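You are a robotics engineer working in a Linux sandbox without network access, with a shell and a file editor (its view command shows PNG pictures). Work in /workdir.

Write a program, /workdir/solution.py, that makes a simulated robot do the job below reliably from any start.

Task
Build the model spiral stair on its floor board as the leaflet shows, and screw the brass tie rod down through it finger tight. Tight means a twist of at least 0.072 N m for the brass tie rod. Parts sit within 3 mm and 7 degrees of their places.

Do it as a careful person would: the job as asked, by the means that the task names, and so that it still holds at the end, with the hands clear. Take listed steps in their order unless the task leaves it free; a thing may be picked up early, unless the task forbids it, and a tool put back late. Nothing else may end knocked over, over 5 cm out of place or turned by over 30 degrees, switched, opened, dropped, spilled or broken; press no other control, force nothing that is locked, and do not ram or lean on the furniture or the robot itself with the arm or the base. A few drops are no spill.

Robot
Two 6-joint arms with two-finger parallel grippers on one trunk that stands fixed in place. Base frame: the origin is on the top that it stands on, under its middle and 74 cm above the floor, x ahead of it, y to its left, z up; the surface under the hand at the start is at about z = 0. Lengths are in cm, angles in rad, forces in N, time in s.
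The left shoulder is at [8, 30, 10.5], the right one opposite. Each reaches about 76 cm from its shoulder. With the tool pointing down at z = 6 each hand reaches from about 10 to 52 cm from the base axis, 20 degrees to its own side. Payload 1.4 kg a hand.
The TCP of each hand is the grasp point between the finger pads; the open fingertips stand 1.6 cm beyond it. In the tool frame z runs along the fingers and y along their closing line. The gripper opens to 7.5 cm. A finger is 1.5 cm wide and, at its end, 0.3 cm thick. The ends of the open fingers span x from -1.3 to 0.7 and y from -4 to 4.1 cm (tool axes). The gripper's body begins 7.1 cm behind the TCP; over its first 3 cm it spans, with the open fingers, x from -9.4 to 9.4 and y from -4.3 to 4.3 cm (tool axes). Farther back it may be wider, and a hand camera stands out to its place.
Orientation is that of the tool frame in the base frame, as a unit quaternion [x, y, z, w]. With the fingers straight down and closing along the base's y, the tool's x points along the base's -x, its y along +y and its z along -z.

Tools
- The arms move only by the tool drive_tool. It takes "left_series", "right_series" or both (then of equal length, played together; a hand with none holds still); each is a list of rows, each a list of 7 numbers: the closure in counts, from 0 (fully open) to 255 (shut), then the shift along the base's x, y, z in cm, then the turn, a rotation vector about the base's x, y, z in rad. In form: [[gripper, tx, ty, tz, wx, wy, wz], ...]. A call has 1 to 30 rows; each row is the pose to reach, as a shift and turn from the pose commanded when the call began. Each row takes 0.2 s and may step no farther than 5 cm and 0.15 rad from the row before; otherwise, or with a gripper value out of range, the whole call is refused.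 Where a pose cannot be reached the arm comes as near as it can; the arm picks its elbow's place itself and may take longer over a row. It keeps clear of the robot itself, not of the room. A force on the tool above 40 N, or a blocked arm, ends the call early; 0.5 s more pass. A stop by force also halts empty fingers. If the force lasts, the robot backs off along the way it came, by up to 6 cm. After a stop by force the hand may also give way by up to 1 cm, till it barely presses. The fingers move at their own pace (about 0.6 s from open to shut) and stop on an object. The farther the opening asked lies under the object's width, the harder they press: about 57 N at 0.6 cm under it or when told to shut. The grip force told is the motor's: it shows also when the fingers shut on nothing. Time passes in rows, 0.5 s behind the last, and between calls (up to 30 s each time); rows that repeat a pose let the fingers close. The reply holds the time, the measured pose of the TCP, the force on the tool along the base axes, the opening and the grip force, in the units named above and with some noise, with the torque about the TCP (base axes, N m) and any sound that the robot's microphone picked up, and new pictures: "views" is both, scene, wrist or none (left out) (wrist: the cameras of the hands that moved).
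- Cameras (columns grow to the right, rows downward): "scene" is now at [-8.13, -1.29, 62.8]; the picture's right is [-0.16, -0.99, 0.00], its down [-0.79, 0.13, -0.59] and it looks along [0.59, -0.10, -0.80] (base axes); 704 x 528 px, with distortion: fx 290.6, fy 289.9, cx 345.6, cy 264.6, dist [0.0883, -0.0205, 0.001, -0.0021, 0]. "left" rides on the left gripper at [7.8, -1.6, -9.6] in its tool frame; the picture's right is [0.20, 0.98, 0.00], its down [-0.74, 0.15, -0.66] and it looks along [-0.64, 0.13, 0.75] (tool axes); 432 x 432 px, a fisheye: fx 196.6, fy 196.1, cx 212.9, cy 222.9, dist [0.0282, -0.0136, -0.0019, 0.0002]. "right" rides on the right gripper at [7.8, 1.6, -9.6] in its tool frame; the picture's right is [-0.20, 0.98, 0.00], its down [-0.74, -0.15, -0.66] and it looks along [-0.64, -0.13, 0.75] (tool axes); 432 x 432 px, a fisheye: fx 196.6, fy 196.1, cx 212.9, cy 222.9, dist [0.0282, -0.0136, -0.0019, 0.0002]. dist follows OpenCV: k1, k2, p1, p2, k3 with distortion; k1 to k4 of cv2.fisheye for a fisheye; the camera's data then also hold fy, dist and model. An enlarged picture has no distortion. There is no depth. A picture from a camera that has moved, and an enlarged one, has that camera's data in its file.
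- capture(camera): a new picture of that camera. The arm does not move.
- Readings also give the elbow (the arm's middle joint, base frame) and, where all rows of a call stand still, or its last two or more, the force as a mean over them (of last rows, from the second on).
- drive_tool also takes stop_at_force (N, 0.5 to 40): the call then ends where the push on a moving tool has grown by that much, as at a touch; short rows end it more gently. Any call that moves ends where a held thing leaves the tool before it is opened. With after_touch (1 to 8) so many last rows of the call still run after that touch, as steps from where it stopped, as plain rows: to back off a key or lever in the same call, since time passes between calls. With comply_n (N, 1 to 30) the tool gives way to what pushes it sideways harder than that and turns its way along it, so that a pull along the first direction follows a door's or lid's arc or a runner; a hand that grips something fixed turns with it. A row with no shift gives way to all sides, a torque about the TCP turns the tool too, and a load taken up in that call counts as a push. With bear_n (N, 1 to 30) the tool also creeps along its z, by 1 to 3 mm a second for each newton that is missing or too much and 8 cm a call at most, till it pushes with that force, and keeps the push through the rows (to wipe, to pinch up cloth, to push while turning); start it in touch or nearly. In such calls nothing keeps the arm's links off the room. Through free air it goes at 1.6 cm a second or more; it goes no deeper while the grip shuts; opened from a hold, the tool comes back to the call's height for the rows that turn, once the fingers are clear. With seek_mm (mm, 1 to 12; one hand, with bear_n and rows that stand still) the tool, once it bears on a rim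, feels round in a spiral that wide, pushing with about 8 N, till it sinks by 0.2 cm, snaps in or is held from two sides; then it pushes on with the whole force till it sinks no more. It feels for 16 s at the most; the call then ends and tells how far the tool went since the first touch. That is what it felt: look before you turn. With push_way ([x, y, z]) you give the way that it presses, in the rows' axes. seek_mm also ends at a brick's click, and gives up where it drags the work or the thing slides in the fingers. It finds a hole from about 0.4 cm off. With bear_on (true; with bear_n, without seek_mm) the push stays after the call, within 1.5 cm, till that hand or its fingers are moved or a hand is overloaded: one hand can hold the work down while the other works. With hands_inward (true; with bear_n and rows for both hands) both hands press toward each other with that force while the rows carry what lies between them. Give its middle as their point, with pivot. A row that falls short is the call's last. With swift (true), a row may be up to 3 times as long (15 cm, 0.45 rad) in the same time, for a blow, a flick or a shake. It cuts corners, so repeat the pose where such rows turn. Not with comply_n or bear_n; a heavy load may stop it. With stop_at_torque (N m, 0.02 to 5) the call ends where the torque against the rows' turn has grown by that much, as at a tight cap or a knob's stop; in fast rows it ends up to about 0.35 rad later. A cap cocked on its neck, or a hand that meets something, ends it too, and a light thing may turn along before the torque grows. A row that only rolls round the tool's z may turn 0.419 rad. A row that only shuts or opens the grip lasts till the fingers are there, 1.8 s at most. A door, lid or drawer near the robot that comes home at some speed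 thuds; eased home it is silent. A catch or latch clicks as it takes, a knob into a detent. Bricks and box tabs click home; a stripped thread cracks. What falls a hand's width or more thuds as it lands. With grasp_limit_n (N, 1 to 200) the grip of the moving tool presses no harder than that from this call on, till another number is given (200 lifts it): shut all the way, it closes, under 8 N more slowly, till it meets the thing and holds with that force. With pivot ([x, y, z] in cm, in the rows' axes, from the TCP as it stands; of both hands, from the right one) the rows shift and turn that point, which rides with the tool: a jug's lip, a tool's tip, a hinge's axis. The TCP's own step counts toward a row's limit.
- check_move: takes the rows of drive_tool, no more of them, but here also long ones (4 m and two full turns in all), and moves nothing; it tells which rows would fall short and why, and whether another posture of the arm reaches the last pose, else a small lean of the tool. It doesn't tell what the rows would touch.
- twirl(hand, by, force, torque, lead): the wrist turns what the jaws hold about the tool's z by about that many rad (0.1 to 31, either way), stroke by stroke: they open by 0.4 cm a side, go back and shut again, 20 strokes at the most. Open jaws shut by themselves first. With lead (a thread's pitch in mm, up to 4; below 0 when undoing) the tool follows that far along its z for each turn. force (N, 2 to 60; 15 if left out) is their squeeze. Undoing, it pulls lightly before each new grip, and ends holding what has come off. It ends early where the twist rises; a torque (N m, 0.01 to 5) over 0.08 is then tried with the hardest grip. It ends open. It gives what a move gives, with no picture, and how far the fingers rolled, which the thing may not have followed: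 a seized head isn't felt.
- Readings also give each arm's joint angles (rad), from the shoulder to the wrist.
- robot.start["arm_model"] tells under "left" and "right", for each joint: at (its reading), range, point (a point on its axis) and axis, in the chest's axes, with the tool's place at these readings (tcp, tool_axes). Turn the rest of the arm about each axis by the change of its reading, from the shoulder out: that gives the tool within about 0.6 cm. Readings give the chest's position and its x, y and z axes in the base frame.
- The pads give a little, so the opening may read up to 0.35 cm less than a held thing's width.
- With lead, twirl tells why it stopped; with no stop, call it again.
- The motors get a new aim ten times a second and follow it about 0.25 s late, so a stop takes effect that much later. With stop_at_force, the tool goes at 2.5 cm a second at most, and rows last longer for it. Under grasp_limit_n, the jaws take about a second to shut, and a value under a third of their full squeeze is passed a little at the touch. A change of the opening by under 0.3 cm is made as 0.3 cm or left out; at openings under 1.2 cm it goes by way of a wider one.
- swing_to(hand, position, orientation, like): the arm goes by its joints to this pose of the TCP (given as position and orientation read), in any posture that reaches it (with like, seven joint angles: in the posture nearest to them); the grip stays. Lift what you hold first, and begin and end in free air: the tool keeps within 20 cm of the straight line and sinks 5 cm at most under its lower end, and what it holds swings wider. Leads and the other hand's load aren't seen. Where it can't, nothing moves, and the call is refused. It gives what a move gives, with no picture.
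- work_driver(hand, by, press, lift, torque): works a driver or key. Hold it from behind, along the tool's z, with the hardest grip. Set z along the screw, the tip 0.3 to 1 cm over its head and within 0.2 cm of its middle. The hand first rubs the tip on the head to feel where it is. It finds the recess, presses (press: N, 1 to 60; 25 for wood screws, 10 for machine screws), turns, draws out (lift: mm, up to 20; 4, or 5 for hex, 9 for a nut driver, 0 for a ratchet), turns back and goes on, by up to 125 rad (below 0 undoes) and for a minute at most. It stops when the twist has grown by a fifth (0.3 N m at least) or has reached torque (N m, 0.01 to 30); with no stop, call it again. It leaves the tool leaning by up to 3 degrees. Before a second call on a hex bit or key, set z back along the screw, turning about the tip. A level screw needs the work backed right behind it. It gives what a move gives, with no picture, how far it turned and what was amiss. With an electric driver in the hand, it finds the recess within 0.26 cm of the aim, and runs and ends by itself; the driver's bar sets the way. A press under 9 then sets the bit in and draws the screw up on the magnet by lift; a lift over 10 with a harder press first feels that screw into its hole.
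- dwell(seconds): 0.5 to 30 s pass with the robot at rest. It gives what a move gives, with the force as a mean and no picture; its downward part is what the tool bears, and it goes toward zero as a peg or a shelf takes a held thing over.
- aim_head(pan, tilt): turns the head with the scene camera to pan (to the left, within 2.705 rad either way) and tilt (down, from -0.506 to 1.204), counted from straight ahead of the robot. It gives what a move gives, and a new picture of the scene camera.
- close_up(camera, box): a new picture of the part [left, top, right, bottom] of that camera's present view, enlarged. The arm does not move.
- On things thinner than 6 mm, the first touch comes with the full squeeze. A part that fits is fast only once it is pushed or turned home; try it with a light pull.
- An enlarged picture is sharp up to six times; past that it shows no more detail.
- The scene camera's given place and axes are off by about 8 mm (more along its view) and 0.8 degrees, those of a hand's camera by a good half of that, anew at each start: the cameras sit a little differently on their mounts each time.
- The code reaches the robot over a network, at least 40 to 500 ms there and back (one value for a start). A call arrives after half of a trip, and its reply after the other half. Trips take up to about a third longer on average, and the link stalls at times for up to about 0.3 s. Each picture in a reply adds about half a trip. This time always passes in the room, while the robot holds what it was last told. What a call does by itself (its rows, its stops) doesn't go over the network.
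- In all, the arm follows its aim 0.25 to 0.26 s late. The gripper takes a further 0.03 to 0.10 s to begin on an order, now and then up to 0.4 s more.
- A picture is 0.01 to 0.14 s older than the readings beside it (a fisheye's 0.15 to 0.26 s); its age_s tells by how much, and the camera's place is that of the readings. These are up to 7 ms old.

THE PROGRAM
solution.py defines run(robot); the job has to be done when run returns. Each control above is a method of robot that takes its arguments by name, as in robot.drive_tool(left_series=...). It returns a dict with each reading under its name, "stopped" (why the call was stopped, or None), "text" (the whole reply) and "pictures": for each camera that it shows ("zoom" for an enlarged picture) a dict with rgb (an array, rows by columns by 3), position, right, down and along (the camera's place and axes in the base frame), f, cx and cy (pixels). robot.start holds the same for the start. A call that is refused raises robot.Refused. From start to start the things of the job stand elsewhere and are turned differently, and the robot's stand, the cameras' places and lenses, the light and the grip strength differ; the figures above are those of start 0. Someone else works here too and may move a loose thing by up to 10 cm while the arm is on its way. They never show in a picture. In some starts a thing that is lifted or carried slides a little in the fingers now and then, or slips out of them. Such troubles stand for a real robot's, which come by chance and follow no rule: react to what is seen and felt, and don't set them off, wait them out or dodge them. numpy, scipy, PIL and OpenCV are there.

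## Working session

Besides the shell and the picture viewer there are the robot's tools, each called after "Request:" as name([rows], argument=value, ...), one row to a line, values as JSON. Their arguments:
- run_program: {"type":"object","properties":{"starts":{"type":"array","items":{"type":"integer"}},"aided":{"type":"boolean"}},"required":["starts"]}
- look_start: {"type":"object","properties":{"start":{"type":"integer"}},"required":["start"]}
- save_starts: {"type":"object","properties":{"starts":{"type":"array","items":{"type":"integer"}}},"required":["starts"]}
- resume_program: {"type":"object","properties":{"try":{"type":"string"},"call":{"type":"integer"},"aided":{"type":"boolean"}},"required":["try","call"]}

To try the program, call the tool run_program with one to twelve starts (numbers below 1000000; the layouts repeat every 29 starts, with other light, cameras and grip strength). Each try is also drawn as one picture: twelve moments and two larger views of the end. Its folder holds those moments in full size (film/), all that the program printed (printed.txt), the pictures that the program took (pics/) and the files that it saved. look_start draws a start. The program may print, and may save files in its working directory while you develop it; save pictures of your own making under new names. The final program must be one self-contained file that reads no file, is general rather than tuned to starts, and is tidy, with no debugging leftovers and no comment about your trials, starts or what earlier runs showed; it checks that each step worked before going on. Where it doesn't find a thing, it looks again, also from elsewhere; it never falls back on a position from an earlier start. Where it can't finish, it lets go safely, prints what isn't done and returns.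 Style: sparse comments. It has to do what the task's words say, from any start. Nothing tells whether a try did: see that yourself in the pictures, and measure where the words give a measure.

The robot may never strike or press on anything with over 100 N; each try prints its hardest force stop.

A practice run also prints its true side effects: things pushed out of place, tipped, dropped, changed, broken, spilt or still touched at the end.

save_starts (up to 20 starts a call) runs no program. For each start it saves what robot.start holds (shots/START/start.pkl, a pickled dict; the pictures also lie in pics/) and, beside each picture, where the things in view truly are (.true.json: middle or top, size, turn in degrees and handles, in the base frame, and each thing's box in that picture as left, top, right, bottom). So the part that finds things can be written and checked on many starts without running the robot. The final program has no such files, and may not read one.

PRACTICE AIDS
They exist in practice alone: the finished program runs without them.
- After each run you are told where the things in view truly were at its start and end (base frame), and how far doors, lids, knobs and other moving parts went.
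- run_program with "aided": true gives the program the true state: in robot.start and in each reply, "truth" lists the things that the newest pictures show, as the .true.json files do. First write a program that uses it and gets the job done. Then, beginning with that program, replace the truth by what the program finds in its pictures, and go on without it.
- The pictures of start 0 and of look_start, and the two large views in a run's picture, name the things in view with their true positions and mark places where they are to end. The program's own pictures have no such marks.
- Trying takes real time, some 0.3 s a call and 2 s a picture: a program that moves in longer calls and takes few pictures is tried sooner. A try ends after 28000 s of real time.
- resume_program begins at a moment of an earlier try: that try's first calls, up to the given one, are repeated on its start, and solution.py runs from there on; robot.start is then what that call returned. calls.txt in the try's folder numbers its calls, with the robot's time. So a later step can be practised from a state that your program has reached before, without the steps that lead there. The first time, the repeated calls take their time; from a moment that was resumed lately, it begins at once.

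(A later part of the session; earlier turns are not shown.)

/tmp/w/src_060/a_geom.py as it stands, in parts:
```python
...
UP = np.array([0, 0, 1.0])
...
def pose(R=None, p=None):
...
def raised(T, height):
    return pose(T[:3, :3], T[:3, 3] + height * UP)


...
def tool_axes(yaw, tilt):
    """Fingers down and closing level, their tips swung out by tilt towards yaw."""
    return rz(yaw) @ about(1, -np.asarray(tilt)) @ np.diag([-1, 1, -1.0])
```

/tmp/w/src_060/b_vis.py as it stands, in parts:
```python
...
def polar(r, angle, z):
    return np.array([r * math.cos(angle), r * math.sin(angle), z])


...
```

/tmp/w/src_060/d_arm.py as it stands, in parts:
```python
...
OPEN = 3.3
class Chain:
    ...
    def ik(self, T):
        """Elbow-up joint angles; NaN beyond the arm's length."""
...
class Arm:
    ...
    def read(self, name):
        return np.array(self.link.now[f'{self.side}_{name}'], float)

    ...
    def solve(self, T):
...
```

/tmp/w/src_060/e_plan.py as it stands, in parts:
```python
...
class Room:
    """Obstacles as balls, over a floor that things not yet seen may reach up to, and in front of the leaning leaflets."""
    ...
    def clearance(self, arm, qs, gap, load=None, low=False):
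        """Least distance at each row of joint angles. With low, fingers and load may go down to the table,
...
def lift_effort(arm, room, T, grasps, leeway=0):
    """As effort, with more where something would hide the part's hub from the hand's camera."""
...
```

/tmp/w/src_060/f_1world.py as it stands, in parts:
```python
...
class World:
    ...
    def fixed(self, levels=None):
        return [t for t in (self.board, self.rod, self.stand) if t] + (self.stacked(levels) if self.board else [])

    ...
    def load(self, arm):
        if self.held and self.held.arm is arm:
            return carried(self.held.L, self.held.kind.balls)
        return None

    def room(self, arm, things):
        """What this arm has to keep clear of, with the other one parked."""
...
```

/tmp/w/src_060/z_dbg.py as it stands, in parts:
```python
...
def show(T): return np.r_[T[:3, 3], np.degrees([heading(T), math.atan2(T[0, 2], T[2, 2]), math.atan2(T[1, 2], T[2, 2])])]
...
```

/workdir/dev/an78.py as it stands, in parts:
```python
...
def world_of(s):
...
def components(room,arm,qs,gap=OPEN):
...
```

```bash
cd /workdir; grep -A4 -E "errors|\] part " runs/062_start189/log.txt | cut -c1-200 | head -30; cat > dev/an84.py <<'E'
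exec(open('/workdir/dev/an78.py').read().split("if __name__")[0])
T,out=pickle.load(open('/workdir/runs/062_start189/fam.pkl','rb'))
b=world_of(15); w=b.world
import collections
print(collections.Counter((o[0],o[1][0],o[4]) for o in out))
for side,f,g,e,ok,qs in sorted(out,key=lambda o:(o[0],o[1][0],-o[4])):
    arm=b.arms[side=='right']; room=w.room(arm,w.fixed())
    q=arm.chain.ik(np.array([raised(T@g,h) for h in (0,1.6,4)]))
    strict=Room(np.array([[99,99,0,1.]]),room.body,-99,999,room.bases).clearance(arm,q,OPEN).min()
    if ok>=0 or f[0]=='hub': print(side,f[0],'z %.1f room %.2f'%f[1:],'yaw %.0f tilt %.2f'%(np.degrees(math.atan2(-g[0,1],g[1,1])), math.asin(g[:3,2]@np.cross(g[:3,1],UP))),'e %.1f'%e,'ok',ok,components(room,arm,q).min(0),'strict %.2f'%strict)
E
python3 dev/an84.py
```

```text
[37 45s] part [   7.62   17.45    0.   -175.37    0.      0.  ]
[37 45s] errors left [[-2.63  0.81  0.36 -0.08  0.    0.04]
 [-2.25  1.18  0.49 -0.08 -0.    0.04]
 [-2.52 -0.17  0.65 -0.08 -0.01  0.03]] [   7.62   17.45    0.   -175.37    0.      0.  ]
[253 45s] route left 1 [[22.0, 55.0, 26.0]]
[255 101s] route right 1 [[27.0, 6.0, 15.0]]
--
[261 114s] errors right [[-0.41 -0.34 -0.4   0.01 -0.03  0.02]
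 [ 0.54 -1.1  -0.92  0.02 -0.03  0.03]] [   7.62   17.45    0.   -175.37    0.      0.  ]
[286 114s] route right 1 [[23.0, -54.0, 24.0]]
Counter({('left', 'tight', 1.4): 43, ('left', 'hub', -1): 29, ('right', 'hub', -1): 13, ('left', 'tight', -1): 12, ('right', 'tight', -1): 12, ('left', 'hub', 0.7): 5, ('left', 'hub', 1.4): 4, ('left', 'roomy', -1): 4, ('left', 'hub', 0): 3, ('left', 'roomy', 1.4): 2, ('left', 'rail', 1.4): 1})
left hub z 2.0 room 0.00 yaw 12 tilt 0.14 e 11.8 ok 1.4 [-1.12  7.02  1.9 ] strict -1.12
left hub z 2.0 room 0.00 yaw 12 tilt 0.28 e 12.5 ok 1.4 [-1.07  7.78  1.83] strict -1.07
left hub z 2.0 room 0.00 yaw 24 tilt 0.28 e 12.0 ok 1.4 [-1.18  5.53  1.37] strict -1.18
left hub z 2.0 room 0.00 yaw 24 tilt 0.42 e 13.0 ok 1.4 [-1.15  6.28  1.29] strict -1.15
left hub z 1.9 room 0.00 yaw 144 tilt -0.28 e 5.8 ok 0.7 [0.43 6.34 4.61] strict 0.43
left hub z 2.1 room 0.00 yaw 120 tilt -0.14 e 4.4 ok 0.7 [1.08 2.8  1.43] strict 1.08
left hub z 2.1 room 0.00 yaw 132 tilt -0.14 e 4.1 ok 0.7 [0.77 4.36 3.25] strict 0.77
left hub z 1.9 room 0.00 yaw 144 tilt -0.14 e 5.3 ok 0.7 [0.39 5.74 3.75] strict 0.39
left hub z 2.2 room 0.00 yaw 132 tilt -0.00 e 4.0 ok 0.7 [0.73 3.66 2.87] strict 0.73
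left hub z 1.9 room 0.00 yaw 156 tilt -0.28 e 7.8 ok 0 [0.07 7.46 3.8 ] strict 0.07
left hub z 2.0 room 0.00 yaw 144 tilt -0.00 e 6.6 ok 0 [0.23 5.42 2.82] strict 0.23
left hub z 2.2 room 0.00 yaw 132 tilt 0.14 e 5.7 ok 0 [0.4  3.27 2.25] strict 0.40
left hub z 1.9 room 0.00 yaw 180 tilt -0.42 e 10.0 ok -1 [-0.47  9.32  2.83] strict -0.47
left hub z 1.9 room 0.00 yaw -168 tilt -0.42 e 11.0 ok -1 [-0.89  9.9   2.22] strict -0.89
left hub z 1.9 room 0.00 yaw -156 tilt -0.42 e 12.4 ok -1 [-1.18 10.37  1.42] strict -1.18
left hub z 1.9 room 0.00 yaw 168 tilt -0.28 e 8.5 ok -1 [-0.25  8.53  3.08] strict -0.25
left hub z 1.9 room 0.00 yaw 180 tilt -0.28 e 9.8 ok -1 [-0.69  9.52  2.46] strict -0.69
left hub z 1.9 room 0.00 yaw -168 tilt -0.28 e 11.2 ok -1 [-1.04 10.41  2.11] strict -1.04
left hub z 2.1 room 0.00 yaw 96 tilt -0.14 e 10.4 ok -1 [-0.9  -0.31 -1.41] strict -1.41
left hub z 2.1 room 0.00 yaw 108 tilt -0.14 e 8.2 ok -1 [-0.12  1.11 -0.3 ] strict -0.30
left hub z 1.9 room 0.00 yaw 156 tilt -0.14 e 7.4 ok -1 [-0.01  7.22  3.04] strict -0.01
left hub z 1.9 room 0.00 yaw 168 tilt -0.14 e 8.7 ok -1 [-0.5   8.62  2.56] strict -0.50
left hub z 1.9 room 0.00 yaw 180 tilt -0.14 e 10.3 ok -1 [-0.92  9.91  2.21] strict -0.92
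left hub z 1.9 room 0.00 yaw -168 tilt -0.14 e 11.6 ok -1 [-1.15 11.07  1.97] strict -1.15
left hub z 2.2 room 0.00 yaw 120 tilt -0.00 e 7.2 ok -1 [0.73 1.82 1.11] strict 0.73
left hub z 2.0 room 0.00 yaw 156 tilt -0.00 e 7.8 ok -1 [-0.32  7.22  2.33] strict -0.32
left hub z 2.0 room 0.00 yaw 168 tilt -0.00 e 9.5 ok -1 [-0.8   8.9   2.11] strict -0.80
left hub z 2.0 room 0.00 yaw 180 tilt -0.00 e 11.3 ok -1 [-1.12 10.45  2.08] strict -1.12
left hub z 2.0 room 0.00 yaw -168 tilt -0.00 e 11.7 ok -1 [-1.16 11.83  1.85] strict -1.16
left hub z 2.2 room 0.00 yaw 120 tilt 0.14 e 7.8 ok -1 [0.6  1.06 0.67] strict 0.60
left hub z 2.0 room 0.00 yaw 144 tilt 0.14 e 7.1 ok -1 [-0.13  5.36  1.71] strict -0.13
left hub z 2.0 room 0.00 yaw 156 tilt 0.14 e 8.8 ok -1 [-0.69  7.42  1.59] strict -0.69
left hub z 2.0 room 0.00 yaw 168 tilt 0.14 e 11.0 ok -1 [-1.12  9.34  1.81] strict -1.12
left hub z 2.0 room 0.00 yaw -168 tilt 0.14 e 11.9 ok -1 [-1.15 12.64  1.8 ] strict -1.15
left hub z 2.0 room 0.00 yaw -156 tilt 0.14 e 12.6 ok -1 [-1.14 13.99  1.22] strict -1.14
left hub z 2.2 room 0.00 yaw 120 tilt 0.28 e 8.7 ok -1 [0.24 0.75 0.38] strict 0.24
left hub z 2.2 room 0.00 yaw 132 tilt 0.28 e 6.6 ok -1 [0.01 3.22 0.86] strict 0.01
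left hub z 2.0 room 0.00 yaw 144 tilt 0.28 e 8.1 ok -1 [-0.54  5.57  0.67] strict -0.54
left hub z 2.0 room 0.00 yaw 156 tilt 0.28 e 10.6 ok -1 [-1.09  7.81  1.06] strict -1.09
left hub z 2.0 room 0.00 yaw -168 tilt 0.28 e 12.6 ok -1 [-1.13 13.48  1.88] strict -1.13
left hub z 2.2 room 0.00 yaw 120 tilt 0.42 e 10.6 ok -1 [-0.15  0.93  0.05] strict -0.15
left rail z 6.2 room 0.00 yaw 90 tilt 0.16 e 9.0 ok 1.4 [0.69 2.54 1.32] strict 0.52
left roomy z 5.0 room 1.07 yaw 102 tilt 0.07 e 10.3 ok 1.4 [2.04 5.05 3.64] strict -1.10
left roomy z 5.0 room 1.24 yaw 96 tilt 0.21 e 6.9 ok 1.4 [1.61 3.22 2.03] strict 1.45
left tight z 2.2 room 0.17 yaw -0 tilt -0.49 e 2.5 ok 1.4 [1.79 6.54 3.87] strict 1.79
left tight z 2.2 room 0.19 yaw 6 tilt -0.49 e 2.6 ok 1.4 [1.93 6.12 3.26] strict 1.93
left tight z 2.2 room 0.23 yaw 12 tilt -0.49 e 2.7 ok 1.4 [2.06 5.7  2.62] strict 2.06
left tight z 2.2 room 0.19 yaw 18 tilt -0.49 e 2.8 ok 1.4 [2.2  5.11 2.05] strict 2.05
left tight z 2.2 room 0.22 yaw 24 tilt -0.49 e 3.0 ok 1.4 [2.33 4.57 1.58] strict 1.58
left tight z 2.2 room 0.26 yaw 30 tilt -0.49 e 3.2 ok 1.4 [2.47 4.12 1.24] strict 1.24
left tight z 2.2 room 0.31 yaw 36 tilt -0.49 e 3.4 ok 1.4 [2.58 3.76 1.06] strict 1.06
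left tight z 2.2 room 0.22 yaw 156 tilt -0.49 e 6.7 ok 1.4 [ 0.17 10.98  3.7 ] strict 0.17
left tight z 2.2 room 0.19 yaw 162 tilt -0.49 e 7.4 ok 1.4 [-0.21 11.22  3.34] strict -0.21
left tight z 2.2 room 0.17 yaw 168 tilt -0.49 e 8.6 ok 1.4 [-0.63 11.45  3.03] strict -0.63
left tight z 2.2 room 0.17 yaw 174 tilt -0.49 e 10.6 ok 1.4 [-1.09 11.65  2.67] strict -1.09
left tight z 2.2 room 0.26 yaw -30 tilt -0.49 e 2.7 ok 1.4 [1.24 8.09 3.26] strict 1.24
left tight z 2.2 room 0.21 yaw -24 tilt -0.49 e 2.6 ok 1.4 [1.31 7.78 3.59] strict 1.31
left tight z 2.2 room 0.18 yaw -18 tilt -0.49 e 2.5 ok 1.4 [1.41 7.47 4.02] strict 1.41
left tight z 2.2 room 0.17 yaw -12 tilt -0.49 e 2.5 ok 1.4 [1.53 7.19 4.41] strict 1.53
left tight z 2.2 room 0.17 yaw -6 tilt -0.49 e 2.5 ok 1.4 [1.66 6.92 4.37] strict 1.66
left tight z 2.2 room 0.18 yaw -0 tilt -0.35 e 2.3 ok 1.4 [1.73 6.14 4.23] strict 1.73
left tight z 2.2 room 0.20 yaw 6 tilt -0.35 e 2.2 ok 1.4 [1.89 5.58 3.58] strict 1.89
left tight z 2.2 room 0.23 yaw 12 tilt -0.35 e 2.2 ok 1.4 [2.04 4.98 2.84] strict 2.04
left tight z 2.2 room 0.26 yaw 18 tilt -0.35 e 2.2 ok 1.4 [2.2  4.43 2.11] strict 2.11
left tight z 2.2 room 0.26 yaw 24 tilt -0.35 e 2.2 ok 1.4 [2.36 3.73 1.44] strict 1.44
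left tight z 2.2 room 0.28 yaw 30 tilt -0.35 e 2.3 ok 1.4 [2.39 3.06 0.88] strict 0.88
left tight z 2.2 room 0.17 yaw 168 tilt -0.35 e 7.8 ok 1.4 [-0.43 11.94  2.93] strict -0.43
left tight z 2.2 room 0.17 yaw 174 tilt -0.35 e 9.0 ok 1.4 [-0.79 12.29  2.55] strict -0.79
left tight z 2.2 room 0.17 yaw -12 tilt -0.35 e 2.5 ok 1.4 [1.46 7.07 3.95] strict 1.46
left tight z 2.2 room 0.17 yaw -6 tilt -0.35 e 2.4 ok 1.4 [1.59 6.59 4.28] strict 1.59
left tight z 3.5 room 0.17 yaw -0 tilt -0.63 e 4.1 ok 1.4 [2.09 7.79 3.38] strict 2.09
left tight z 3.5 room 0.17 yaw 6 tilt -0.63 e 4.8 ok 1.4 [2.19 7.39 2.98] strict 2.19
left tight z 3.5 room 0.20 yaw 162 tilt -0.63 e 7.8 ok 1.4 [ 0.1  11.66  3.52] strict 0.10
left tight z 3.5 room 0.18 yaw 168 tilt -0.63 e 8.4 ok 1.4 [-0.3  11.72  3.12] strict -0.30
left tight z 3.5 room 0.18 yaw 174 tilt -0.63 e 9.5 ok 1.4 [-0.72 11.76  2.75] strict -0.72
left tight z 3.5 room 0.17 yaw 180 tilt -0.63 e 11.4 ok 1.4 [-1.14 11.78  2.26] strict -1.14
left tight z 3.5 room 0.23 yaw -24 tilt -0.63 e 3.0 ok 1.4 [1.71 8.46 3.89] strict 1.71
left tight z 3.5 room 0.20 yaw -18 tilt -0.63 e 3.1 ok 1.4 [1.8  8.37 4.42] strict 1.80
left tight z 3.5 room 0.18 yaw -12 tilt -0.63 e 3.4 ok 1.4 [1.9  8.29 4.22] strict 1.90
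left tight z 3.5 room 0.18 yaw -6 tilt -0.63 e 3.7 ok 1.4 [2.   8.03 3.78] strict 2.00
left tight z 3.5 room 0.17 yaw -0 tilt -0.49 e 3.0 ok 1.4 [1.99 7.27 3.97] strict 1.99
left tight z 3.5 room 0.17 yaw 6 tilt -0.49 e 3.1 ok 1.4 [2.09 6.87 3.38] strict 2.09
left tight z 3.5 room 0.16 yaw 12 tilt -0.49 e 3.4 ok 1.4 [2.19 6.28 2.76] strict 2.19
left tight z 3.5 room 0.17 yaw 18 tilt -0.49 e 3.7 ok 1.4 [2.29 5.71 2.2 ] strict 2.20
left tight z 3.5 room 0.20 yaw 24 tilt -0.49 e 4.0 ok 1.4 [2.38 5.21 1.74] strict 1.74
left tight z 3.5 room 0.18 yaw 168 tilt -0.49 e 7.3 ok 1.4 [ 0.03 12.1   3.03] strict 0.03
left tight z 3.5 room 0.18 yaw -6 tilt -0.49 e 2.9 ok 1.4 [1.89 7.7  4.47] strict 1.89
right hub z 1.9 room 0.00 yaw 144 tilt -0.42 e 5.9 ok -1 [ 0.46  3.66 20.91] strict 0.46
right hub z 1.9 room 0.00 yaw 156 tilt -0.42 e 8.1 ok -1 [ 0.13  4.57 19.34] strict 0.13
right hub z 1.9 room 0.00 yaw 144 tilt -0.28 e 6.6 ok -1 [ 0.43  2.88 19.76] strict 0.43
right hub z 1.9 room 0.00 yaw 156 tilt -0.28 e 9.6 ok -1 [ 0.07  4.03 19.11] strict 0.07
right hub z 1.9 room 0.00 yaw 144 tilt -0.14 e 7.6 ok -1 [ 0.39  2.28 18.36] strict 0.39
right hub z 2.2 room 0.00 yaw -108 tilt 0.56 e 12.0 ok -1 [-0.32 19.65 22.57] strict -1.10
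right hub z 2.2 room 0.00 yaw -96 tilt 0.56 e 8.7 ok -1 [ 0.52 20.21 22.4 ] strict -0.23
right hub z 2.2 room 0.00 yaw -84 tilt 0.56 e 5.6 ok -1 [ 0.8  20.47 22.17] strict 0.56
right hub z 2.2 room 0.00 yaw -72 tilt 0.56 e 5.1 ok -1 [ 0.87 20.42 22.5 ] strict 0.87
right hub z 2.2 room 0.00 yaw -60 tilt 0.56 e 5.5 ok -1 [ 0.73 20.08 22.24] strict 0.73
right hub z 2.2 room 0.00 yaw -48 tilt 0.56 e 7.6 ok -1 [ 0.4  19.43 21.35] strict 0.40
right hub z 1.9 room 0.00 yaw -36 tilt 0.56 e 8.8 ok -1 [-0.06 18.49 20.5 ] strict -0.06
right hub z 1.9 room 0.00 yaw -24 tilt 0.56 e 11.8 ok -1 [-0.41 17.28 19.22] strict -0.41
```

```bash
cd /workdir; cat > dev/an85.py <<'E'
exec(open('/workdir/dev/an78.py').read().split("if __name__")[0])
fam=[]
for side in (-90,90):
  for off in (-12,-6,0,6,12):
    for deep in (0,0.8,1.6):
      for lean in np.linspace(-0.64,0.64,17):
        R=tool_axes(np.radians(side+off),lean); T=pose(R,polar(6,0,5.79-deep)-R@[-0.4,0,0.5])
        fam.append((T,side,off,deep,lean))
G=np.array([f[0] for f in fam])
for s,c in ((8,(13.5,-24)),(11,(15,-24.7)),(15,(8,17.3)),(16,(12,22)),(18,(7,42.7)),(26,(16,34.6))):
    b=world_of(s); w=b.world
    part=min(w.parts,key=lambda p:np.linalg.norm(p.T[:2,3]-c)); print(s,show(part.T))
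    res=[]
    for arm in b.arms:
        room=w.room(arm,w.fixed()); e=lift_effort(arm,room,part.T,G)
        r2=Room(np.array([[99,99,0,1.]]),room.body,-99,999,room.bases)
        for g in np.nonzero(np.isfinite(e))[0]:
            qs=arm.solve(np.array([raised(part.T@G[g],h) for h in (0,1.6,4)]))
            res.append((r2.clearance(arm,qs,OPEN).min(),r2.clearance(arm,qs,2.0).min(),e[g],arm.side,fam[g][1:],components(room,arm,qs).min(0)))
    for off in (0,6,12):
      for deep in (0,0.8,1.6):
        c=[r for r in res if abs(r[4][1])==off and r[4][2]==deep]
        if c:
            r=max(c,key=lambda r:r[0]); print('   own %.2f (narrow %.2f) e %.1f'%r[:3],r[3],'side %d off %d deep %.1f lean %.2f'%r[4],r[5])
E
time python3 dev/an85.py
```

```text
8 [ 13.47 -24.06   0.   -34.     0.     0.  ]
   own 1.51 (narrow 1.51) e 2.5 right side 90 off 0 deep 0.0 lean 0.00 [1.51 3.16 1.58]
   own 1.36 (narrow 1.36) e 2.6 right side 90 off 0 deep 0.8 lean -0.08 [1.47 3.09 1.36]
   own 1.14 (narrow 1.14) e 2.9 right side 90 off 0 deep 1.6 lean -0.16 [1.47 3.03 1.14]
   own 2.31 (narrow 2.31) e 2.3 right side 90 off 6 deep 0.0 lean -0.08 [2.63 4.41 2.31]
   own 2.19 (narrow 2.19) e 2.1 right side 90 off 6 deep 0.8 lean -0.08 [2.19 3.92 2.29]
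   own 2.05 (narrow 2.05) e 2.1 right side 90 off 6 deep 1.6 lean -0.16 [2.15 3.78 2.05]
   own 3.05 (narrow 3.08) e 2.1 right side 90 off 12 deep 0.0 lean -0.08 [3.24 5.23 3.05]
   own 2.91 (narrow 2.91) e 2.0 right side 90 off 12 deep 0.8 lean -0.16 [3.14 5.04 2.91]
   own 2.77 (narrow 2.77) e 2.0 right side 90 off 12 deep 1.6 lean -0.16 [2.77 4.58 2.88]
11 [ 15.12 -24.69   0.   -36.     0.     0.  ]
   own 2.68 (narrow 2.68) e 1.8 right side 90 off 0 deep 0.0 lean 0.00 [2.68 4.19 2.81]
   own 2.59 (narrow 2.59) e 1.8 right side 90 off 0 deep 0.8 lean -0.08 [2.68 4.16 2.59]
   own 2.37 (narrow 2.37) e 1.9 right side 90 off 0 deep 1.6 lean -0.16 [2.69 4.16 2.37]
   own 3.59 (narrow 3.59) e 1.9 right side 90 off 6 deep 0.0 lean -0.08 [3.86 5.47 3.59]
   own 3.48 (narrow 3.48) e 1.7 right side 90 off 6 deep 0.8 lean -0.08 [3.48 5.03 3.56]
   own 3.32 (narrow 3.32) e 1.7 right side 90 off 6 deep 1.6 lean -0.16 [3.46 4.95 3.32]
   own 4.00 (narrow 4.00) e 2.3 right side 90 off 12 deep 0.0 lean -0.24 [5.19 6.97 4.09]
   own 4.00 (narrow 4.00) e 2.0 right side 90 off 12 deep 0.8 lean -0.24 [4.78 6.49 4.01]
   own 4.00 (narrow 4.00) e 1.7 right side 90 off 12 deep 1.6 lean -0.16 [4.14 5.78 4.17]
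15 [   7.96   17.28    0.   -176.      0.      0.  ]
   own 0.29 (narrow 0.29) e 6.0 left side 90 off 0 deep 0.0 lean 0.16 [0.29 2.15 0.96]
   own 0.04 (narrow 0.04) e 6.4 left side 90 off 0 deep 0.8 lean 0.16 [0.04 1.79 0.61]
   own -0.11 (narrow -0.11) e 6.6 left side 90 off 0 deep 1.6 lean 0.16 [-0.11  1.45  0.37]
   own 1.16 (narrow 1.16) e 2.5 left side 90 off 6 deep 0.0 lean 0.24 [1.16 2.83 1.64]
   own 1.06 (narrow 1.06) e 2.6 left side 90 off 6 deep 0.8 lean 0.24 [1.06 2.38 1.43]
   own 1.05 (narrow 1.05) e 2.6 left side 90 off 6 deep 1.6 lean 0.24 [1.05 1.98 1.34]
   own 1.99 (narrow 2.31) e 1.8 left side 90 off 12 deep 0.0 lean 0.32 [1.99 3.48 2.42]
   own 1.60 (narrow 1.82) e 2.0 left side 90 off 12 deep 0.8 lean 0.24 [1.6 3.5 2.5]
   own 1.28 (narrow 1.74) e 2.2 left side 90 off 12 deep 1.6 lean 0.24 [1.28 3.14 2.31]
16 [12.18 22.22  0.   20.    0.    0.  ]
   own 1.84 (narrow 1.88) e 6.0 right side 90 off 0 deep 0.0 lean 0.64 [ 1.84 18.17 20.3 ]
   own 1.83 (narrow 1.89) e 6.2 right side 90 off 0 deep 0.8 lean 0.64 [ 1.83 18.17 20.83]
   own 1.80 (narrow 1.92) e 6.4 right side 90 off 0 deep 1.6 lean 0.64 [ 1.8  18.17 21.12]
   own 2.57 (narrow 2.57) e 2.2 left side -90 off -6 deep 0.0 lean -0.08 [2.9  4.6  2.57]
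   own 2.48 (narrow 2.48) e 2.1 left side -90 off -6 deep 0.8 lean -0.08 [2.48 4.12 2.55]
   own 2.31 (narrow 2.31) e 2.2 left side -90 off -6 deep 1.6 lean -0.16 [2.45 4.02 2.31]
   own 3.44 (narrow 3.44) e 2.2 left side -90 off -12 deep 0.0 lean -0.08 [3.55 5.44 3.44]
   own 3.20 (narrow 3.20) e 2.2 left side -90 off -12 deep 0.8 lean -0.16 [3.47 5.27 3.2 ]
   own 3.10 (narrow 3.10) e 2.1 left side -90 off -12 deep 1.6 lean -0.16 [3.1  4.82 3.16]
18 [  7.07  42.75   0.   -10.     0.     0.  ]
   own 2.15 (narrow 2.15) e 3.6 left side 90 off 0 deep 0.0 lean -0.32 [3.74 5.5  2.15]
   own 2.34 (narrow 2.34) e 3.7 left side 90 off 0 deep 0.8 lean -0.40 [3.37 5.74 2.34]
   own 2.38 (narrow 2.38) e 3.8 left side 90 off 0 deep 1.6 lean -0.48 [3.08 6.03 2.38]
   own 2.82 (narrow 2.82) e 3.3 left side 90 off 6 deep 0.0 lean -0.32 [3.71 6.24 2.82]
   own 2.92 (narrow 2.92) e 3.4 left side 90 off 6 deep 0.8 lean -0.40 [3.32 6.43 2.92]
   own 2.95 (narrow 2.95) e 3.4 left side 90 off 6 deep 1.6 lean -0.48 [3.02 6.65 2.95]
   own 3.56 (narrow 3.56) e 3.2 left side 90 off 12 deep 0.0 lean -0.32 [3.69 7.02 3.56]
   own 3.29 (narrow 3.58) e 3.2 left side 90 off 12 deep 0.8 lean -0.40 [3.29 7.15 3.58]
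   own 2.96 (narrow 3.54) e 3.2 left side 90 off 12 deep 1.6 lean -0.48 [2.96 7.31 3.59]
26 [16.   34.56  0.   99.    0.    0.  ]
   own 1.71 (narrow 1.71) e 6.8 left side -90 off 0 deep 0.0 lean -0.40 [4.95 5.48 1.71]
   own 1.62 (narrow 1.62) e 5.5 left side -90 off 0 deep 0.8 lean -0.48 [5.19 5.59 1.62]
   own 1.56 (narrow 1.56) e 5.7 left side -90 off 0 deep 1.6 lean -0.48 [4.68 5.1  1.56]
   own 2.33 (narrow 2.33) e 4.2 left side -90 off -6 deep 0.0 lean -0.40 [5.19 6.04 2.33]
   own 2.14 (narrow 2.14) e 4.1 left side -90 off -6 deep 0.8 lean -0.48 [5.32 6.07 2.14]
   own 2.05 (narrow 2.05) e 3.4 left side -90 off -6 deep 1.6 lean -0.48 [4.83 5.61 2.05]
   own 3.35 (narrow 3.35) e 5.3 left side -90 off -12 deep 0.0 lean -0.08 [3.63 5.27 3.35]
   own 3.12 (narrow 3.12) e 5.4 left side -90 off -12 deep 0.8 lean -0.16 [3.59 5.17 3.12]
   own 3.09 (narrow 3.09) e 7.4 left side -90 off -12 deep 1.6 lean -0.16 [3.21 4.72 3.09]
real	0m4.074s
user	0m4.693s
sys	0m0.499s
```

```bash
cd /workdir; grep -n "low=True\|\.clearance(" src/[a-f]_*.py | cut -c1-170; grep -n "def heading" -A3 src/a_geom.py; grep -n "def polar" -A3 src/a_geom.py; cat dev/ed.py; cat src/f_4rod.py
```

```text
src/e_plan.py:73:        at_ends = self.clearance(arm, ends, gap, load)
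src/e_plan.py:80:            return self.clearance(arm, qs, gap, load) >= need
src/e_plan.py:201:        clear[ok] = room.clearance(arm, qs[:, ok].reshape(-1, 6), OPEN, low=True).reshape(len(stages), -1).min(0) + 0.45 * leeway
src/f_2moves.py:46:            clear = room.clearance(arm, np.vstack([arm.joints, qs]), arm.gap, load)
src/f_2moves.py:66:            T = T[room.clearance(arm, arm.solve(T), OPEN) >= 3.5]
101:def heading(T):
102-    return math.atan2(T[1, 0] - T[0, 1], T[0, 0] + T[1, 1])
103-
104-
def sub(f, a, b):
    s=open('/workdir/src/'+f).read()
    assert s.count(a)==1, (f,a,s.count(a))
    open('/workdir/src/'+f,'w').write(s.replace(a,b))
def cut(f, a, b, new):
    s=open('/workdir/src/'+f).read()
    assert s.count(a)==1, (f,a,s.count(a))
    i=s.index(a); j=s.index(b,i) if b else len(s)
    open('/workdir/src/'+f,'w').write(s[:i]+new+s[j:])
# ---------------------------------------------------------------- the tie rod

YAWS = np.radians(np.arange(-180, 180, 10))
KNOB_BOX = block([-1.2, 1.2], [-1.2, 1.2], [ROD_SHAFT - 1.2, ROD_SHAFT + 2.4])
MOUTH_BOX = block([-1, 1], [-1, 1], [TOP, TOP + 1.5])


def knob_grasp(yaw, tilt):
    """The tool's pose in the rod's frame with the knob between the finger pads; steep fingers take it by their edge."""
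    R = tool_axes(yaw, tilt)
    return pose(R, (ROD_SHAFT + 0.8) * UP - R @ [np.interp(tilt, [0.8, 0.9], [0, -0.25]), 0, 0.8])


class Threader(Stacker):
    def round_column(self, arm, radius=1.5):
        """The room, but for the rod and the column that it goes into."""
        world = self.world
        room = world.room(arm, world.things(world.rod))
        room.balls = room.balls[np.linalg.norm(room.balls[:, :2] - world.board.T[:2, 3], axis=1) > radius]
        return room

    def threading(self, arm, grasps, leeway):
        """The effort of lowering the rod through the column with the best of these grasps, and its first and last yaw."""
        world, room = self.world, self.round_column(arm)
        axis = world.board.T[:3, 3]
        cost = np.array([effort(arm, room, [pose(None, axis + h * UP)], grasps, 0, leeway) for h in np.linspace(TOP + 0.6, ROD_REST + 0.3, 9)])
        sightline = axis - world.whole.eye
        in_the_way = np.clip(0.9 - np.abs(wrap(YAWS - math.atan2(sightline[1], sightline[0]))), 0, 1)
        plans = []
        for i, j in itertools.product(np.flatnonzero(np.isfinite(cost[0])), np.flatnonzero(np.isfinite(cost[-1]))):
            way = cost[np.arange(9), np.round(np.interp(np.arange(9), [1, 6], [i, j])).astype(int)]
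            plans.append((way.max() + way.mean() + 15 * in_the_way[i] + 3 * in_the_way[j] + 0.1 * abs(i - j), tuple(YAWS[[i, j]])))
        return min(plans, default=(np.inf, None))

    def plan_rod(self, leeway=0.0):
        """The arm and the grasp with which to take the rod."""
        world, plans = self.world, []
        foot, lying = world.rod.T, world.rod.fallen
        for arm, tilt in itertools.product(self.arms, (0.6, 0.65, 0.7, 0.75, 0.8, 0.9, 1.0, 1.1, 1.2)):
            grasps = np.array([knob_grasp(yaw, tilt) for yaw in YAWS])
            takes = knob_grasp(0, tilt)[None] if lying else grasps
            room = world.room(arm, world.things(world.rod))
            take = np.maximum(effort(arm, room, [raised(foot, h) for h in (0, 3, 7)], takes, 0, leeway * lying),
                              effort(arm, room, [foot], takes @ pose(None, -5 * UP), 0, leeway * lying))
            plans.append((take.min() + self.threading(arm, grasps, leeway)[0] + 10 * abs(tilt - 0.9), arm, takes[take.argmin()]))
        cost, arm, grasp = min(plans, key=lambda p: p[0])
        DBG.say('rod plan', cost, arm.side, 'tilt', math.acos(-grasp[2, 2]), 'yaw', np.degrees(math.atan2(grasp[1, 2], grasp[0, 2])))  #D
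        if np.isinf(cost) and leeway > 0.5:
            raise Halted('the tie rod is out of reach')
        return self.plan_rod(leeway + 0.4) if np.isinf(cost) else (arm, grasp)

    def rod_views(self, arm, L):
        knob = arm.look(apply(L, KNOB_BOX))
        return [arm.look(), knob]

    def sight_standing(self, arm):
        """The pose of the rod in its stand; None if that has been moved."""
        world = self.world
        view, tool = arm.look(), arm.tool
        rack = self.seek(arm, view, [arm.body()], RACK, world.stand.T)
        moved = np.linalg.norm(between(tool @ rack, world.stand.T)[:2]) > 2.5
        world.put_rack(tool @ rack if moved else pose(rz(heading(tool @ rack)), world.stand.T[:3, 3]))
        DBG.say('rack', between(tool @ rack, world.stand.T) * U)  #D
        DBG.draw('rack', [view], [(RACK.solids, rack)], [arm.body()])  #D
        arm.anchor(rack, world.stand.T)
        if moved:
            return None
        L = inv(arm.tool) @ world.rod.T
        others = [arm.body(), (STAND.solids, rack)]
        views = self.rod_views(arm, L)
        L, share, _ = fit_rod(L, views, others, 0.6)
        DBG.say('rod', between(arm.tool @ L, world.rod.T) * U, share)  #D
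        DBG.draw('rod', views, [(ROD.solids, L)], others)  #D
        if share < 0.4:
            raise Halted('the tie rod is not to be seen in its stand')
        return pose(onto(UP, (arm.tool @ L)[:3, 2]), (arm.tool @ L)[:3, 3])

    def sight_lying(self, arm):
        """The pose of the rod on the table, a little high so that the fingertips stay off that."""
        view, hiding, known = arm.look().moved(arm.tool), [(arm.body()[0], arm.tool)], self.world.rod.T
        middle = (known @ inv(ROD_LYING))[:2, 3]
        T = search(ROD.pattern, view, evidence(view, hiding), middle - 3, middle + 3, ROD_LYING, turns=180, most=1)[0][1]
        T = fit_rod(T, [view], hiding, 0.75)[0]
        views = [view, arm.closer(apply(T, KNOB_BOX), 1.5)]
        T, share, _ = fit_rod(T, views, hiding, 0.3)
        DBG.say('lying', between(T, known) * U, share, apply(T, ROD_SHAFT * UP))  #D
        DBG.draw('lying', views, [(ROD.solids, T)], hiding)  #D
        if share < 0.6:
            arm.barred.append(arm.joints)
            raise Halted('the tie rod is not to be seen on the table')
        return raised(T @ pose(rz(math.atan2(-T[2, 1], -T[2, 0]))), 0.15)

    def take_rod(self):
        world = self.world
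        arm, grasp = self.plan_rod()
        self.acquaint(arm)
        self.move(arm, world.rod.T @ grasp @ pose(None, -5 * UP))
        rod = self.sight_lying(arm) if world.rod.fallen else self.sight_standing(arm)
        if rod is None:
            return
        arm.line(rod @ grasp, 1.2)
        arm.settle(rod @ grasp, near=(0.07, 0.07, 0.08), angle=0.02)
        L = inv(arm.tool) @ rod
        arm.grip(0, 20)
        DBG.say('gripped rod', arm.gap, arm.read('gripper_force'))  #D
        if not 1.1 < arm.gap < 1.9:
            raise Halted('the grasp missed the knob')
        world.held, world.rod, world.rod_drawn = Hold(arm, world.rod, L), None, True
        arm.line(raised(arm.tool, 7), 0.8)

    def lay_rod(self):
        """Lays the held rod on a bare place, tip first and with the knob as low as the hand can bring it."""
        world, hold = self.world, self.world.held
        arm, leans = hold.arm, np.array([1.5, 1.4, 1.25, 1.1])
        L = hold.L @ pose(rz(math.atan2(hold.L[2, 1], hold.L[2, 0])))
        grasps = np.array([pose(about(1, lean), ROD_LYING[:3, 3] + 0.3 * UP) @ inv(L) for lean in leans])
        room, foot = world.room(arm, world.things()), block(np.linspace(-11, 11, 12), [-3, 0, 3], [0])
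        plans = [(cost, T @ grasp) for T in itertools.islice(self.bare_places(foot, world.things()), 200)
                 for cost, grasp in zip(effort(arm, room, [T, raised(T, 8)], grasps) - 20 * leans, grasps)]
        cost, goal = min(plans, key=lambda p: p[0])
        DBG.say('lay rod', cost, len(plans), (goal @ L)[:3, 3], (goal @ L)[:3, 2])  #D
        if np.isinf(cost):
            raise Halted('there is no place for the tie rod')
        self.move(arm, raised(goal, 8), goal)
        arm.line(goal, 0.8)
        arm.grip(OPEN)
        world.held = None
        arm.line(raised(goal, 8))
        self.survey()

    def rod_in_hand(self):
        """The held rod's pose in the tool's frame, with its heading that of the hand."""
        hold = self.world.held
        arm = hold.arm
        views = self.rod_views(arm, hold.L) + [arm.look(apply(hold.L, block([-1, 1], [-1, 1], [-1, 1.5])))]
        L, share, _ = track_rod(hold.L, views, [arm.body()])
        DBG.say('rod held', between(hold.L, L) * U, share, arm.gap, 'knob', apply(L, [0, 0, ROD_SHAFT + 0.55]), DBG.knob, 'tip', DBG.score)  #D
        DBG.draw('rodheld', views, [(ROD.solids, L)], [arm.body()])  #D
        DBG.keep('rodheld', views, L=L, gap=arm.gap)  #D
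        if share < 0.55 or hold.lost:
            raise Halted('the tie rod is not in the fingers as it should be')
        hold.L = L @ pose(rz(math.atan2(L[2, 1], L[2, 0])))
        return hold.L

    def mouth(self, B, views, others, reach=0.15):
        """The top of the loose column, with the board's axes, near the board's pose B; the last view may show it shifted."""
        stair, n, fits = self.world.stair_model(), len(LANDING.solids), []
        shifts = block(*[np.arange(-1.08, 1.1, 0.12)] * 2, [0])
        for shift in sorted(shifts @ views[-1].T[:3, :3].T, key=np.linalg.norm):
            near = pose(None, shift) @ B
            top, share, agree = fit(LANDING.solids[:2], near @ self.world.stack[-1], views, others + [(stair[:-n] + stair[2 - n:], near)],
                                    reach, sigma=[reach / 3] * 3 + [1e-4] * 3)
            fits.append((share if share > 0.5 and agree > 25 else 0, top))
            if fits[-1][0] > 0.7:
                break
        DBG.mouth = len(fits), round(float(max(f[0] for f in fits)), 2)  #D
        return pose(B[:3, :3], apply(max(fits, key=lambda f: f[0])[1], RISE * UP))

    def sight_rod(self, reach=0.5, correct=True):
        """The held rod and the column's mouth in the tool's frame, and the line of sight to the tip in the mouth's, if that is seen."""
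        world, arm, L = self.world, self.world.held.arm, self.world.held.L
        stair, B = world.stair_model(), inv(arm.tool) @ world.board.T
        views = self.rod_views(arm, L)
        B = fit(stair, B, views[:1], [arm.body(), (ROD.solids, L)], reach)[0]
        views.append(arm.look(apply(B, MOUTH_BOX), 1.0))
        L, held, tip = track_rod(L, views, [arm.body(), (stair, B)])
        others = [arm.body(), (ROD.solids, L)]
        B, share, _ = fit(stair, B, views, others, 0.25)
        M = self.mouth(B, views[-1:], others)
        DBG.say('sight rod', show(inv(M) @ L), 'mouth', (inv(B) @ M)[:3, 3], DBG.mouth, 'knob', apply(L, [0, 0, ROD_SHAFT + 0.55]), DBG.knob, 'tip', DBG.score, held, share, 'innov', between(arm.tool @ M, raised(world.board.T, TOP)) * U, 'F', arm.read('contact_force'))  #D
        DBG.draw('sightrod', views, [(ROD.solids, L), (stair, B)], [arm.body()])  #D
        DBG.keep('sightrod', views, L=L, B=B, M=M, gap=arm.gap)  #D
        if min(held, share) < 0.5 or world.held.lost:
            raise Halted('the tie rod or the column is not to be seen')
        if correct:
            arm.anchor(B, world.board.T)
        return L, M, [] if tip is None else [apply(inv(M), [views[-1].eye, tip])]

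    def second_sight(self, rod, top):
        """The scene camera's line of sight to the tip, if that is seen; this and the rod's pose are in the mouth's frame."""
        seen = self.world.watch(top)
        if seen is None:
            return []
        view, top = seen
        B, hiding = top @ inv(self.world.stack[-1]), self.world.arm_bodies()[:-1]
        N = self.mouth(B, [view], hiding + [(ROD.solids, raised(B, TOP) @ rod)])
        tip = rod_tip(view, N @ rod)
        DBG.say('   second sight', tip is not None and apply(inv(N), tip), DBG.score, DBG.mouth)  #D
        DBG.draw('far', [view], [(ROD.solids, N @ rod if tip is None else pose((N @ rod)[:3, :3], tip))], hiding)  #D
        DBG.keep('far', [view], T=N @ rod, N=N, guess=N @ rod)  #D
        if tip is None or np.isfinite(cast(hiding, view.eye, unit(tip - view.eye)[None])[0][0]):
            return []
        return [apply(inv(N), [view.eye, tip])]

    def sight_tip(self, top):
        """As sight_rod, with the tip put where the lines of sight of both cameras meet."""
        L, M, lines = self.sight_rod()
        rod, across = inv(M) @ L, unit(np.cross(UP, apply(inv(M), self.world.held.arm.camera.eye)))
        weight = np.outer(across, across) / 0.08 ** 2 + np.diag(1 / np.square([0.5, 0.5, 0.12]))
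        pull = weight @ rod[:3, 3]
        for eye, place in lines + self.second_sight(rod, top):
            if pass_by(eye, place, rod[:3, 3]) < (1.0 if lines else 2.5):
                square = (np.eye(3) - np.outer(unit(place - eye), unit(place - eye))) / 0.04 ** 2
                weight, pull = weight + square, pull + square @ place
        tip = np.linalg.solve(weight, pull)
        return M @ pose(onto(rod[:3, 2], apply(rod, ROD_SHAFT * UP) - tip) @ rod[:3, :3], tip), M

    def enter(self, yaw, top):
        """Pecks at the column's mouth till the cameras show that the rod ends in it."""
        hold = self.world.held
        arm = hold.arm
        for attempt in range(8):
            aside = self.rng.normal(size=3) * [1, 1, 0] * 0.04 * max(attempt - 1, 0)
            for _ in range(7):
                L, M = self.sight_tip(top)
                hold.L, mouth, drift = L, (arm.tool @ M)[:3, 3] + aside, arm.dip(L)[1][:3]
                tip = (arm.tool @ L)[:3, 3] - mouth
                miss = np.linalg.norm(tip + tip[2] * drift)
                DBG.say('   tip', tip, 'miss', miss)  #D
                if miss < 0.1 and tip[2] < 0.7:
                    break
                if tip[2] < 0.15:
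                    arm.lower(L, tip[2] - 0.5)
                goal = pose(rz(yaw), mouth - (0.4 if miss < 0.4 else 0.9) * drift)
                arm.settle(goal, L, (0.05, 0.05, 0.13), (0.03, 0.03, 0.2), 4)
            else:
                continue
            for _ in range(3):
                left = (arm.tool @ L)[2, 3] - mouth[2] + 0.6
                if left > 0.15:
                    arm.lower(L, min(left, 0.5))
            now, M, lines = self.sight_rod(correct=False)
            depth = -(inv(M) @ now)[2, 3]
            misses = [pass_by(*line, -0.25 * UP) for line in lines + self.second_sight(inv(M) @ L, top)]
            DBG.say('PECK', depth, np.array(misses))  #D
            if depth > 0.3 and max(misses, default=1) < 0.45:
                return
            arm.lower(L, -0.5 - max(depth, 0))
        raise Halted('the tie rod will not go into the column')

    def thread(self, yaws, rest):
        """Lowers the rod through the loose column, steering so that its top stays where it stood."""
        world, top, steer, stalls = self.world, rest, np.zeros(6), 0
        hold, arm = world.held, world.held.arm
        mouth, to_mouth = raised(pose(None, world.board.T[:3, 3]), TOP), pose(None, RISE * UP)
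        aim = (arm.tool @ hold.L)[2, 3]
        for _ in range(25):
            L, along = hold.L, pose(None, (TOP - aim) * UP)
            goal = nudge(mouth, steer) @ pose(rz(np.interp(aim, [ROD_REST + 4.2, TOP - 0.6], yaws[::-1])))
            arm.line(goal @ inv(L @ along), 0.6)
            arm.settle(goal, L @ along, (0.13, 0.13, 0.5), (0.02, 0.02, 0.2), 3)
            now, share = fit_knob(L, arm.look(apply(L, KNOB_BOX)), [arm.body(), (world.stair_model(), inv(arm.tool) @ world.board.T)])
            slip = apply(inv(L) @ now, ROD_SHAFT * UP) - ROD_SHAFT * UP
            if share > 0.5 and abs(slip[2]) > 0.15:
                hold.L = L @ pose(None, slip[2] * UP)
            height = (arm.tool @ hold.L)[2, 3]
            seen, lean = world.watch(top, 0.8), np.zeros(6)
            if seen:
                top = seen[1]
                lean = between(rest @ to_mouth, top @ to_mouth) * [1, 1, 0, 1, 1, 0]
            DBG.say('thread', aim, height, 'lean', lean * U, 'steer', steer * U, 'slip', slip, share, 'F', arm.read('contact_force'))  #D
            steer -= lean * ([0.7] * 3 + [0.5 * (height < TOP - 3)] * 3)
            stalls += height > aim + 0.8
            if stalls > 3 or hold.lost:
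                break
            if np.linalg.norm(lean[:2]) < 0.35:
                if height < ROD_REST + 0.55:
                    return
                aim = max(ROD_REST + 0.2, min(aim, height) - (1.5 if height > TOP - 2 else 2.5))
        raise Halted('the tie rod sticks in the column')

    def bed(self):
        """Sets the rod's tip down on the thread, since even a short drop can throw the loose column over."""
        arm, L = self.world.held.arm, self.world.held.L
        for depth in (0.3, 0.3, 0.5, 0.7):
            before = (arm.tool @ L)[2, 3]
            arm.lower(L, depth)
            height = (arm.tool @ L)[2, 3]
            DBG.say('bed', before, height, arm.read('contact_force'))  #D
            if height < ROD_REST - 0.3 or before - height < 0.1 * depth and (depth > 0.3 or height < ROD_REST + 0.1):
                break
        arm.send([arm.joints])

    def insert_rod(self):
        world = self.world
        arm, L = world.held.arm, self.rod_in_hand()
        grasps = np.array([pose(rz(yaw)) @ inv(L) for yaw in YAWS])
        yaws = next(filter(None, (self.threading(arm, grasps, leeway)[1] for leeway in (0, 0.3, 0.6, 1, 1.3))), None)
        DBG.say('threading', yaws and np.degrees(yaws))  #D
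        if yaws is None:
            raise Halted('the column is out of reach')
        top = world.board.T @ world.stack[-1]
        earlier = world.watch(top, 0.8)
        over = [pose(rz(yaws[0]) @ about(1, -lean), world.board.T[:3, 3] + (TOP + 2.1) * UP) @ inv(L) for lean in (0, 0.07, 0.14)]
        self.move(arm, max(over, key=lambda T: min(arm.chain.spare(arm.solve(T)), 0.08)))
        self.rod_in_hand()
        world.held.L = self.sight_rod(1.5)[0]
        seen = world.watch(top, 0.8) or earlier
        if seen is None:
            raise Halted('the column is not where it was')
        save_state(self, 'over')  #D
        self.enter(yaws[0], seen[1])
        try:
            self.thread(yaws, seen[1])
            self.bed()
        finally:
            arm.grip(2.1, 20)
            arm.grip(OPEN)
            world.held, world.rod = None, Thing(ROD, pose(None, world.board.T[:3, 3] + ROD_REST * UP))
        DBG.say('RELEASED', world.watch(seen[1], 0.8) and DBG.true('brass tie rod'), DBG.true('stair landing'))  #D
        self.draw_back(arm)
```

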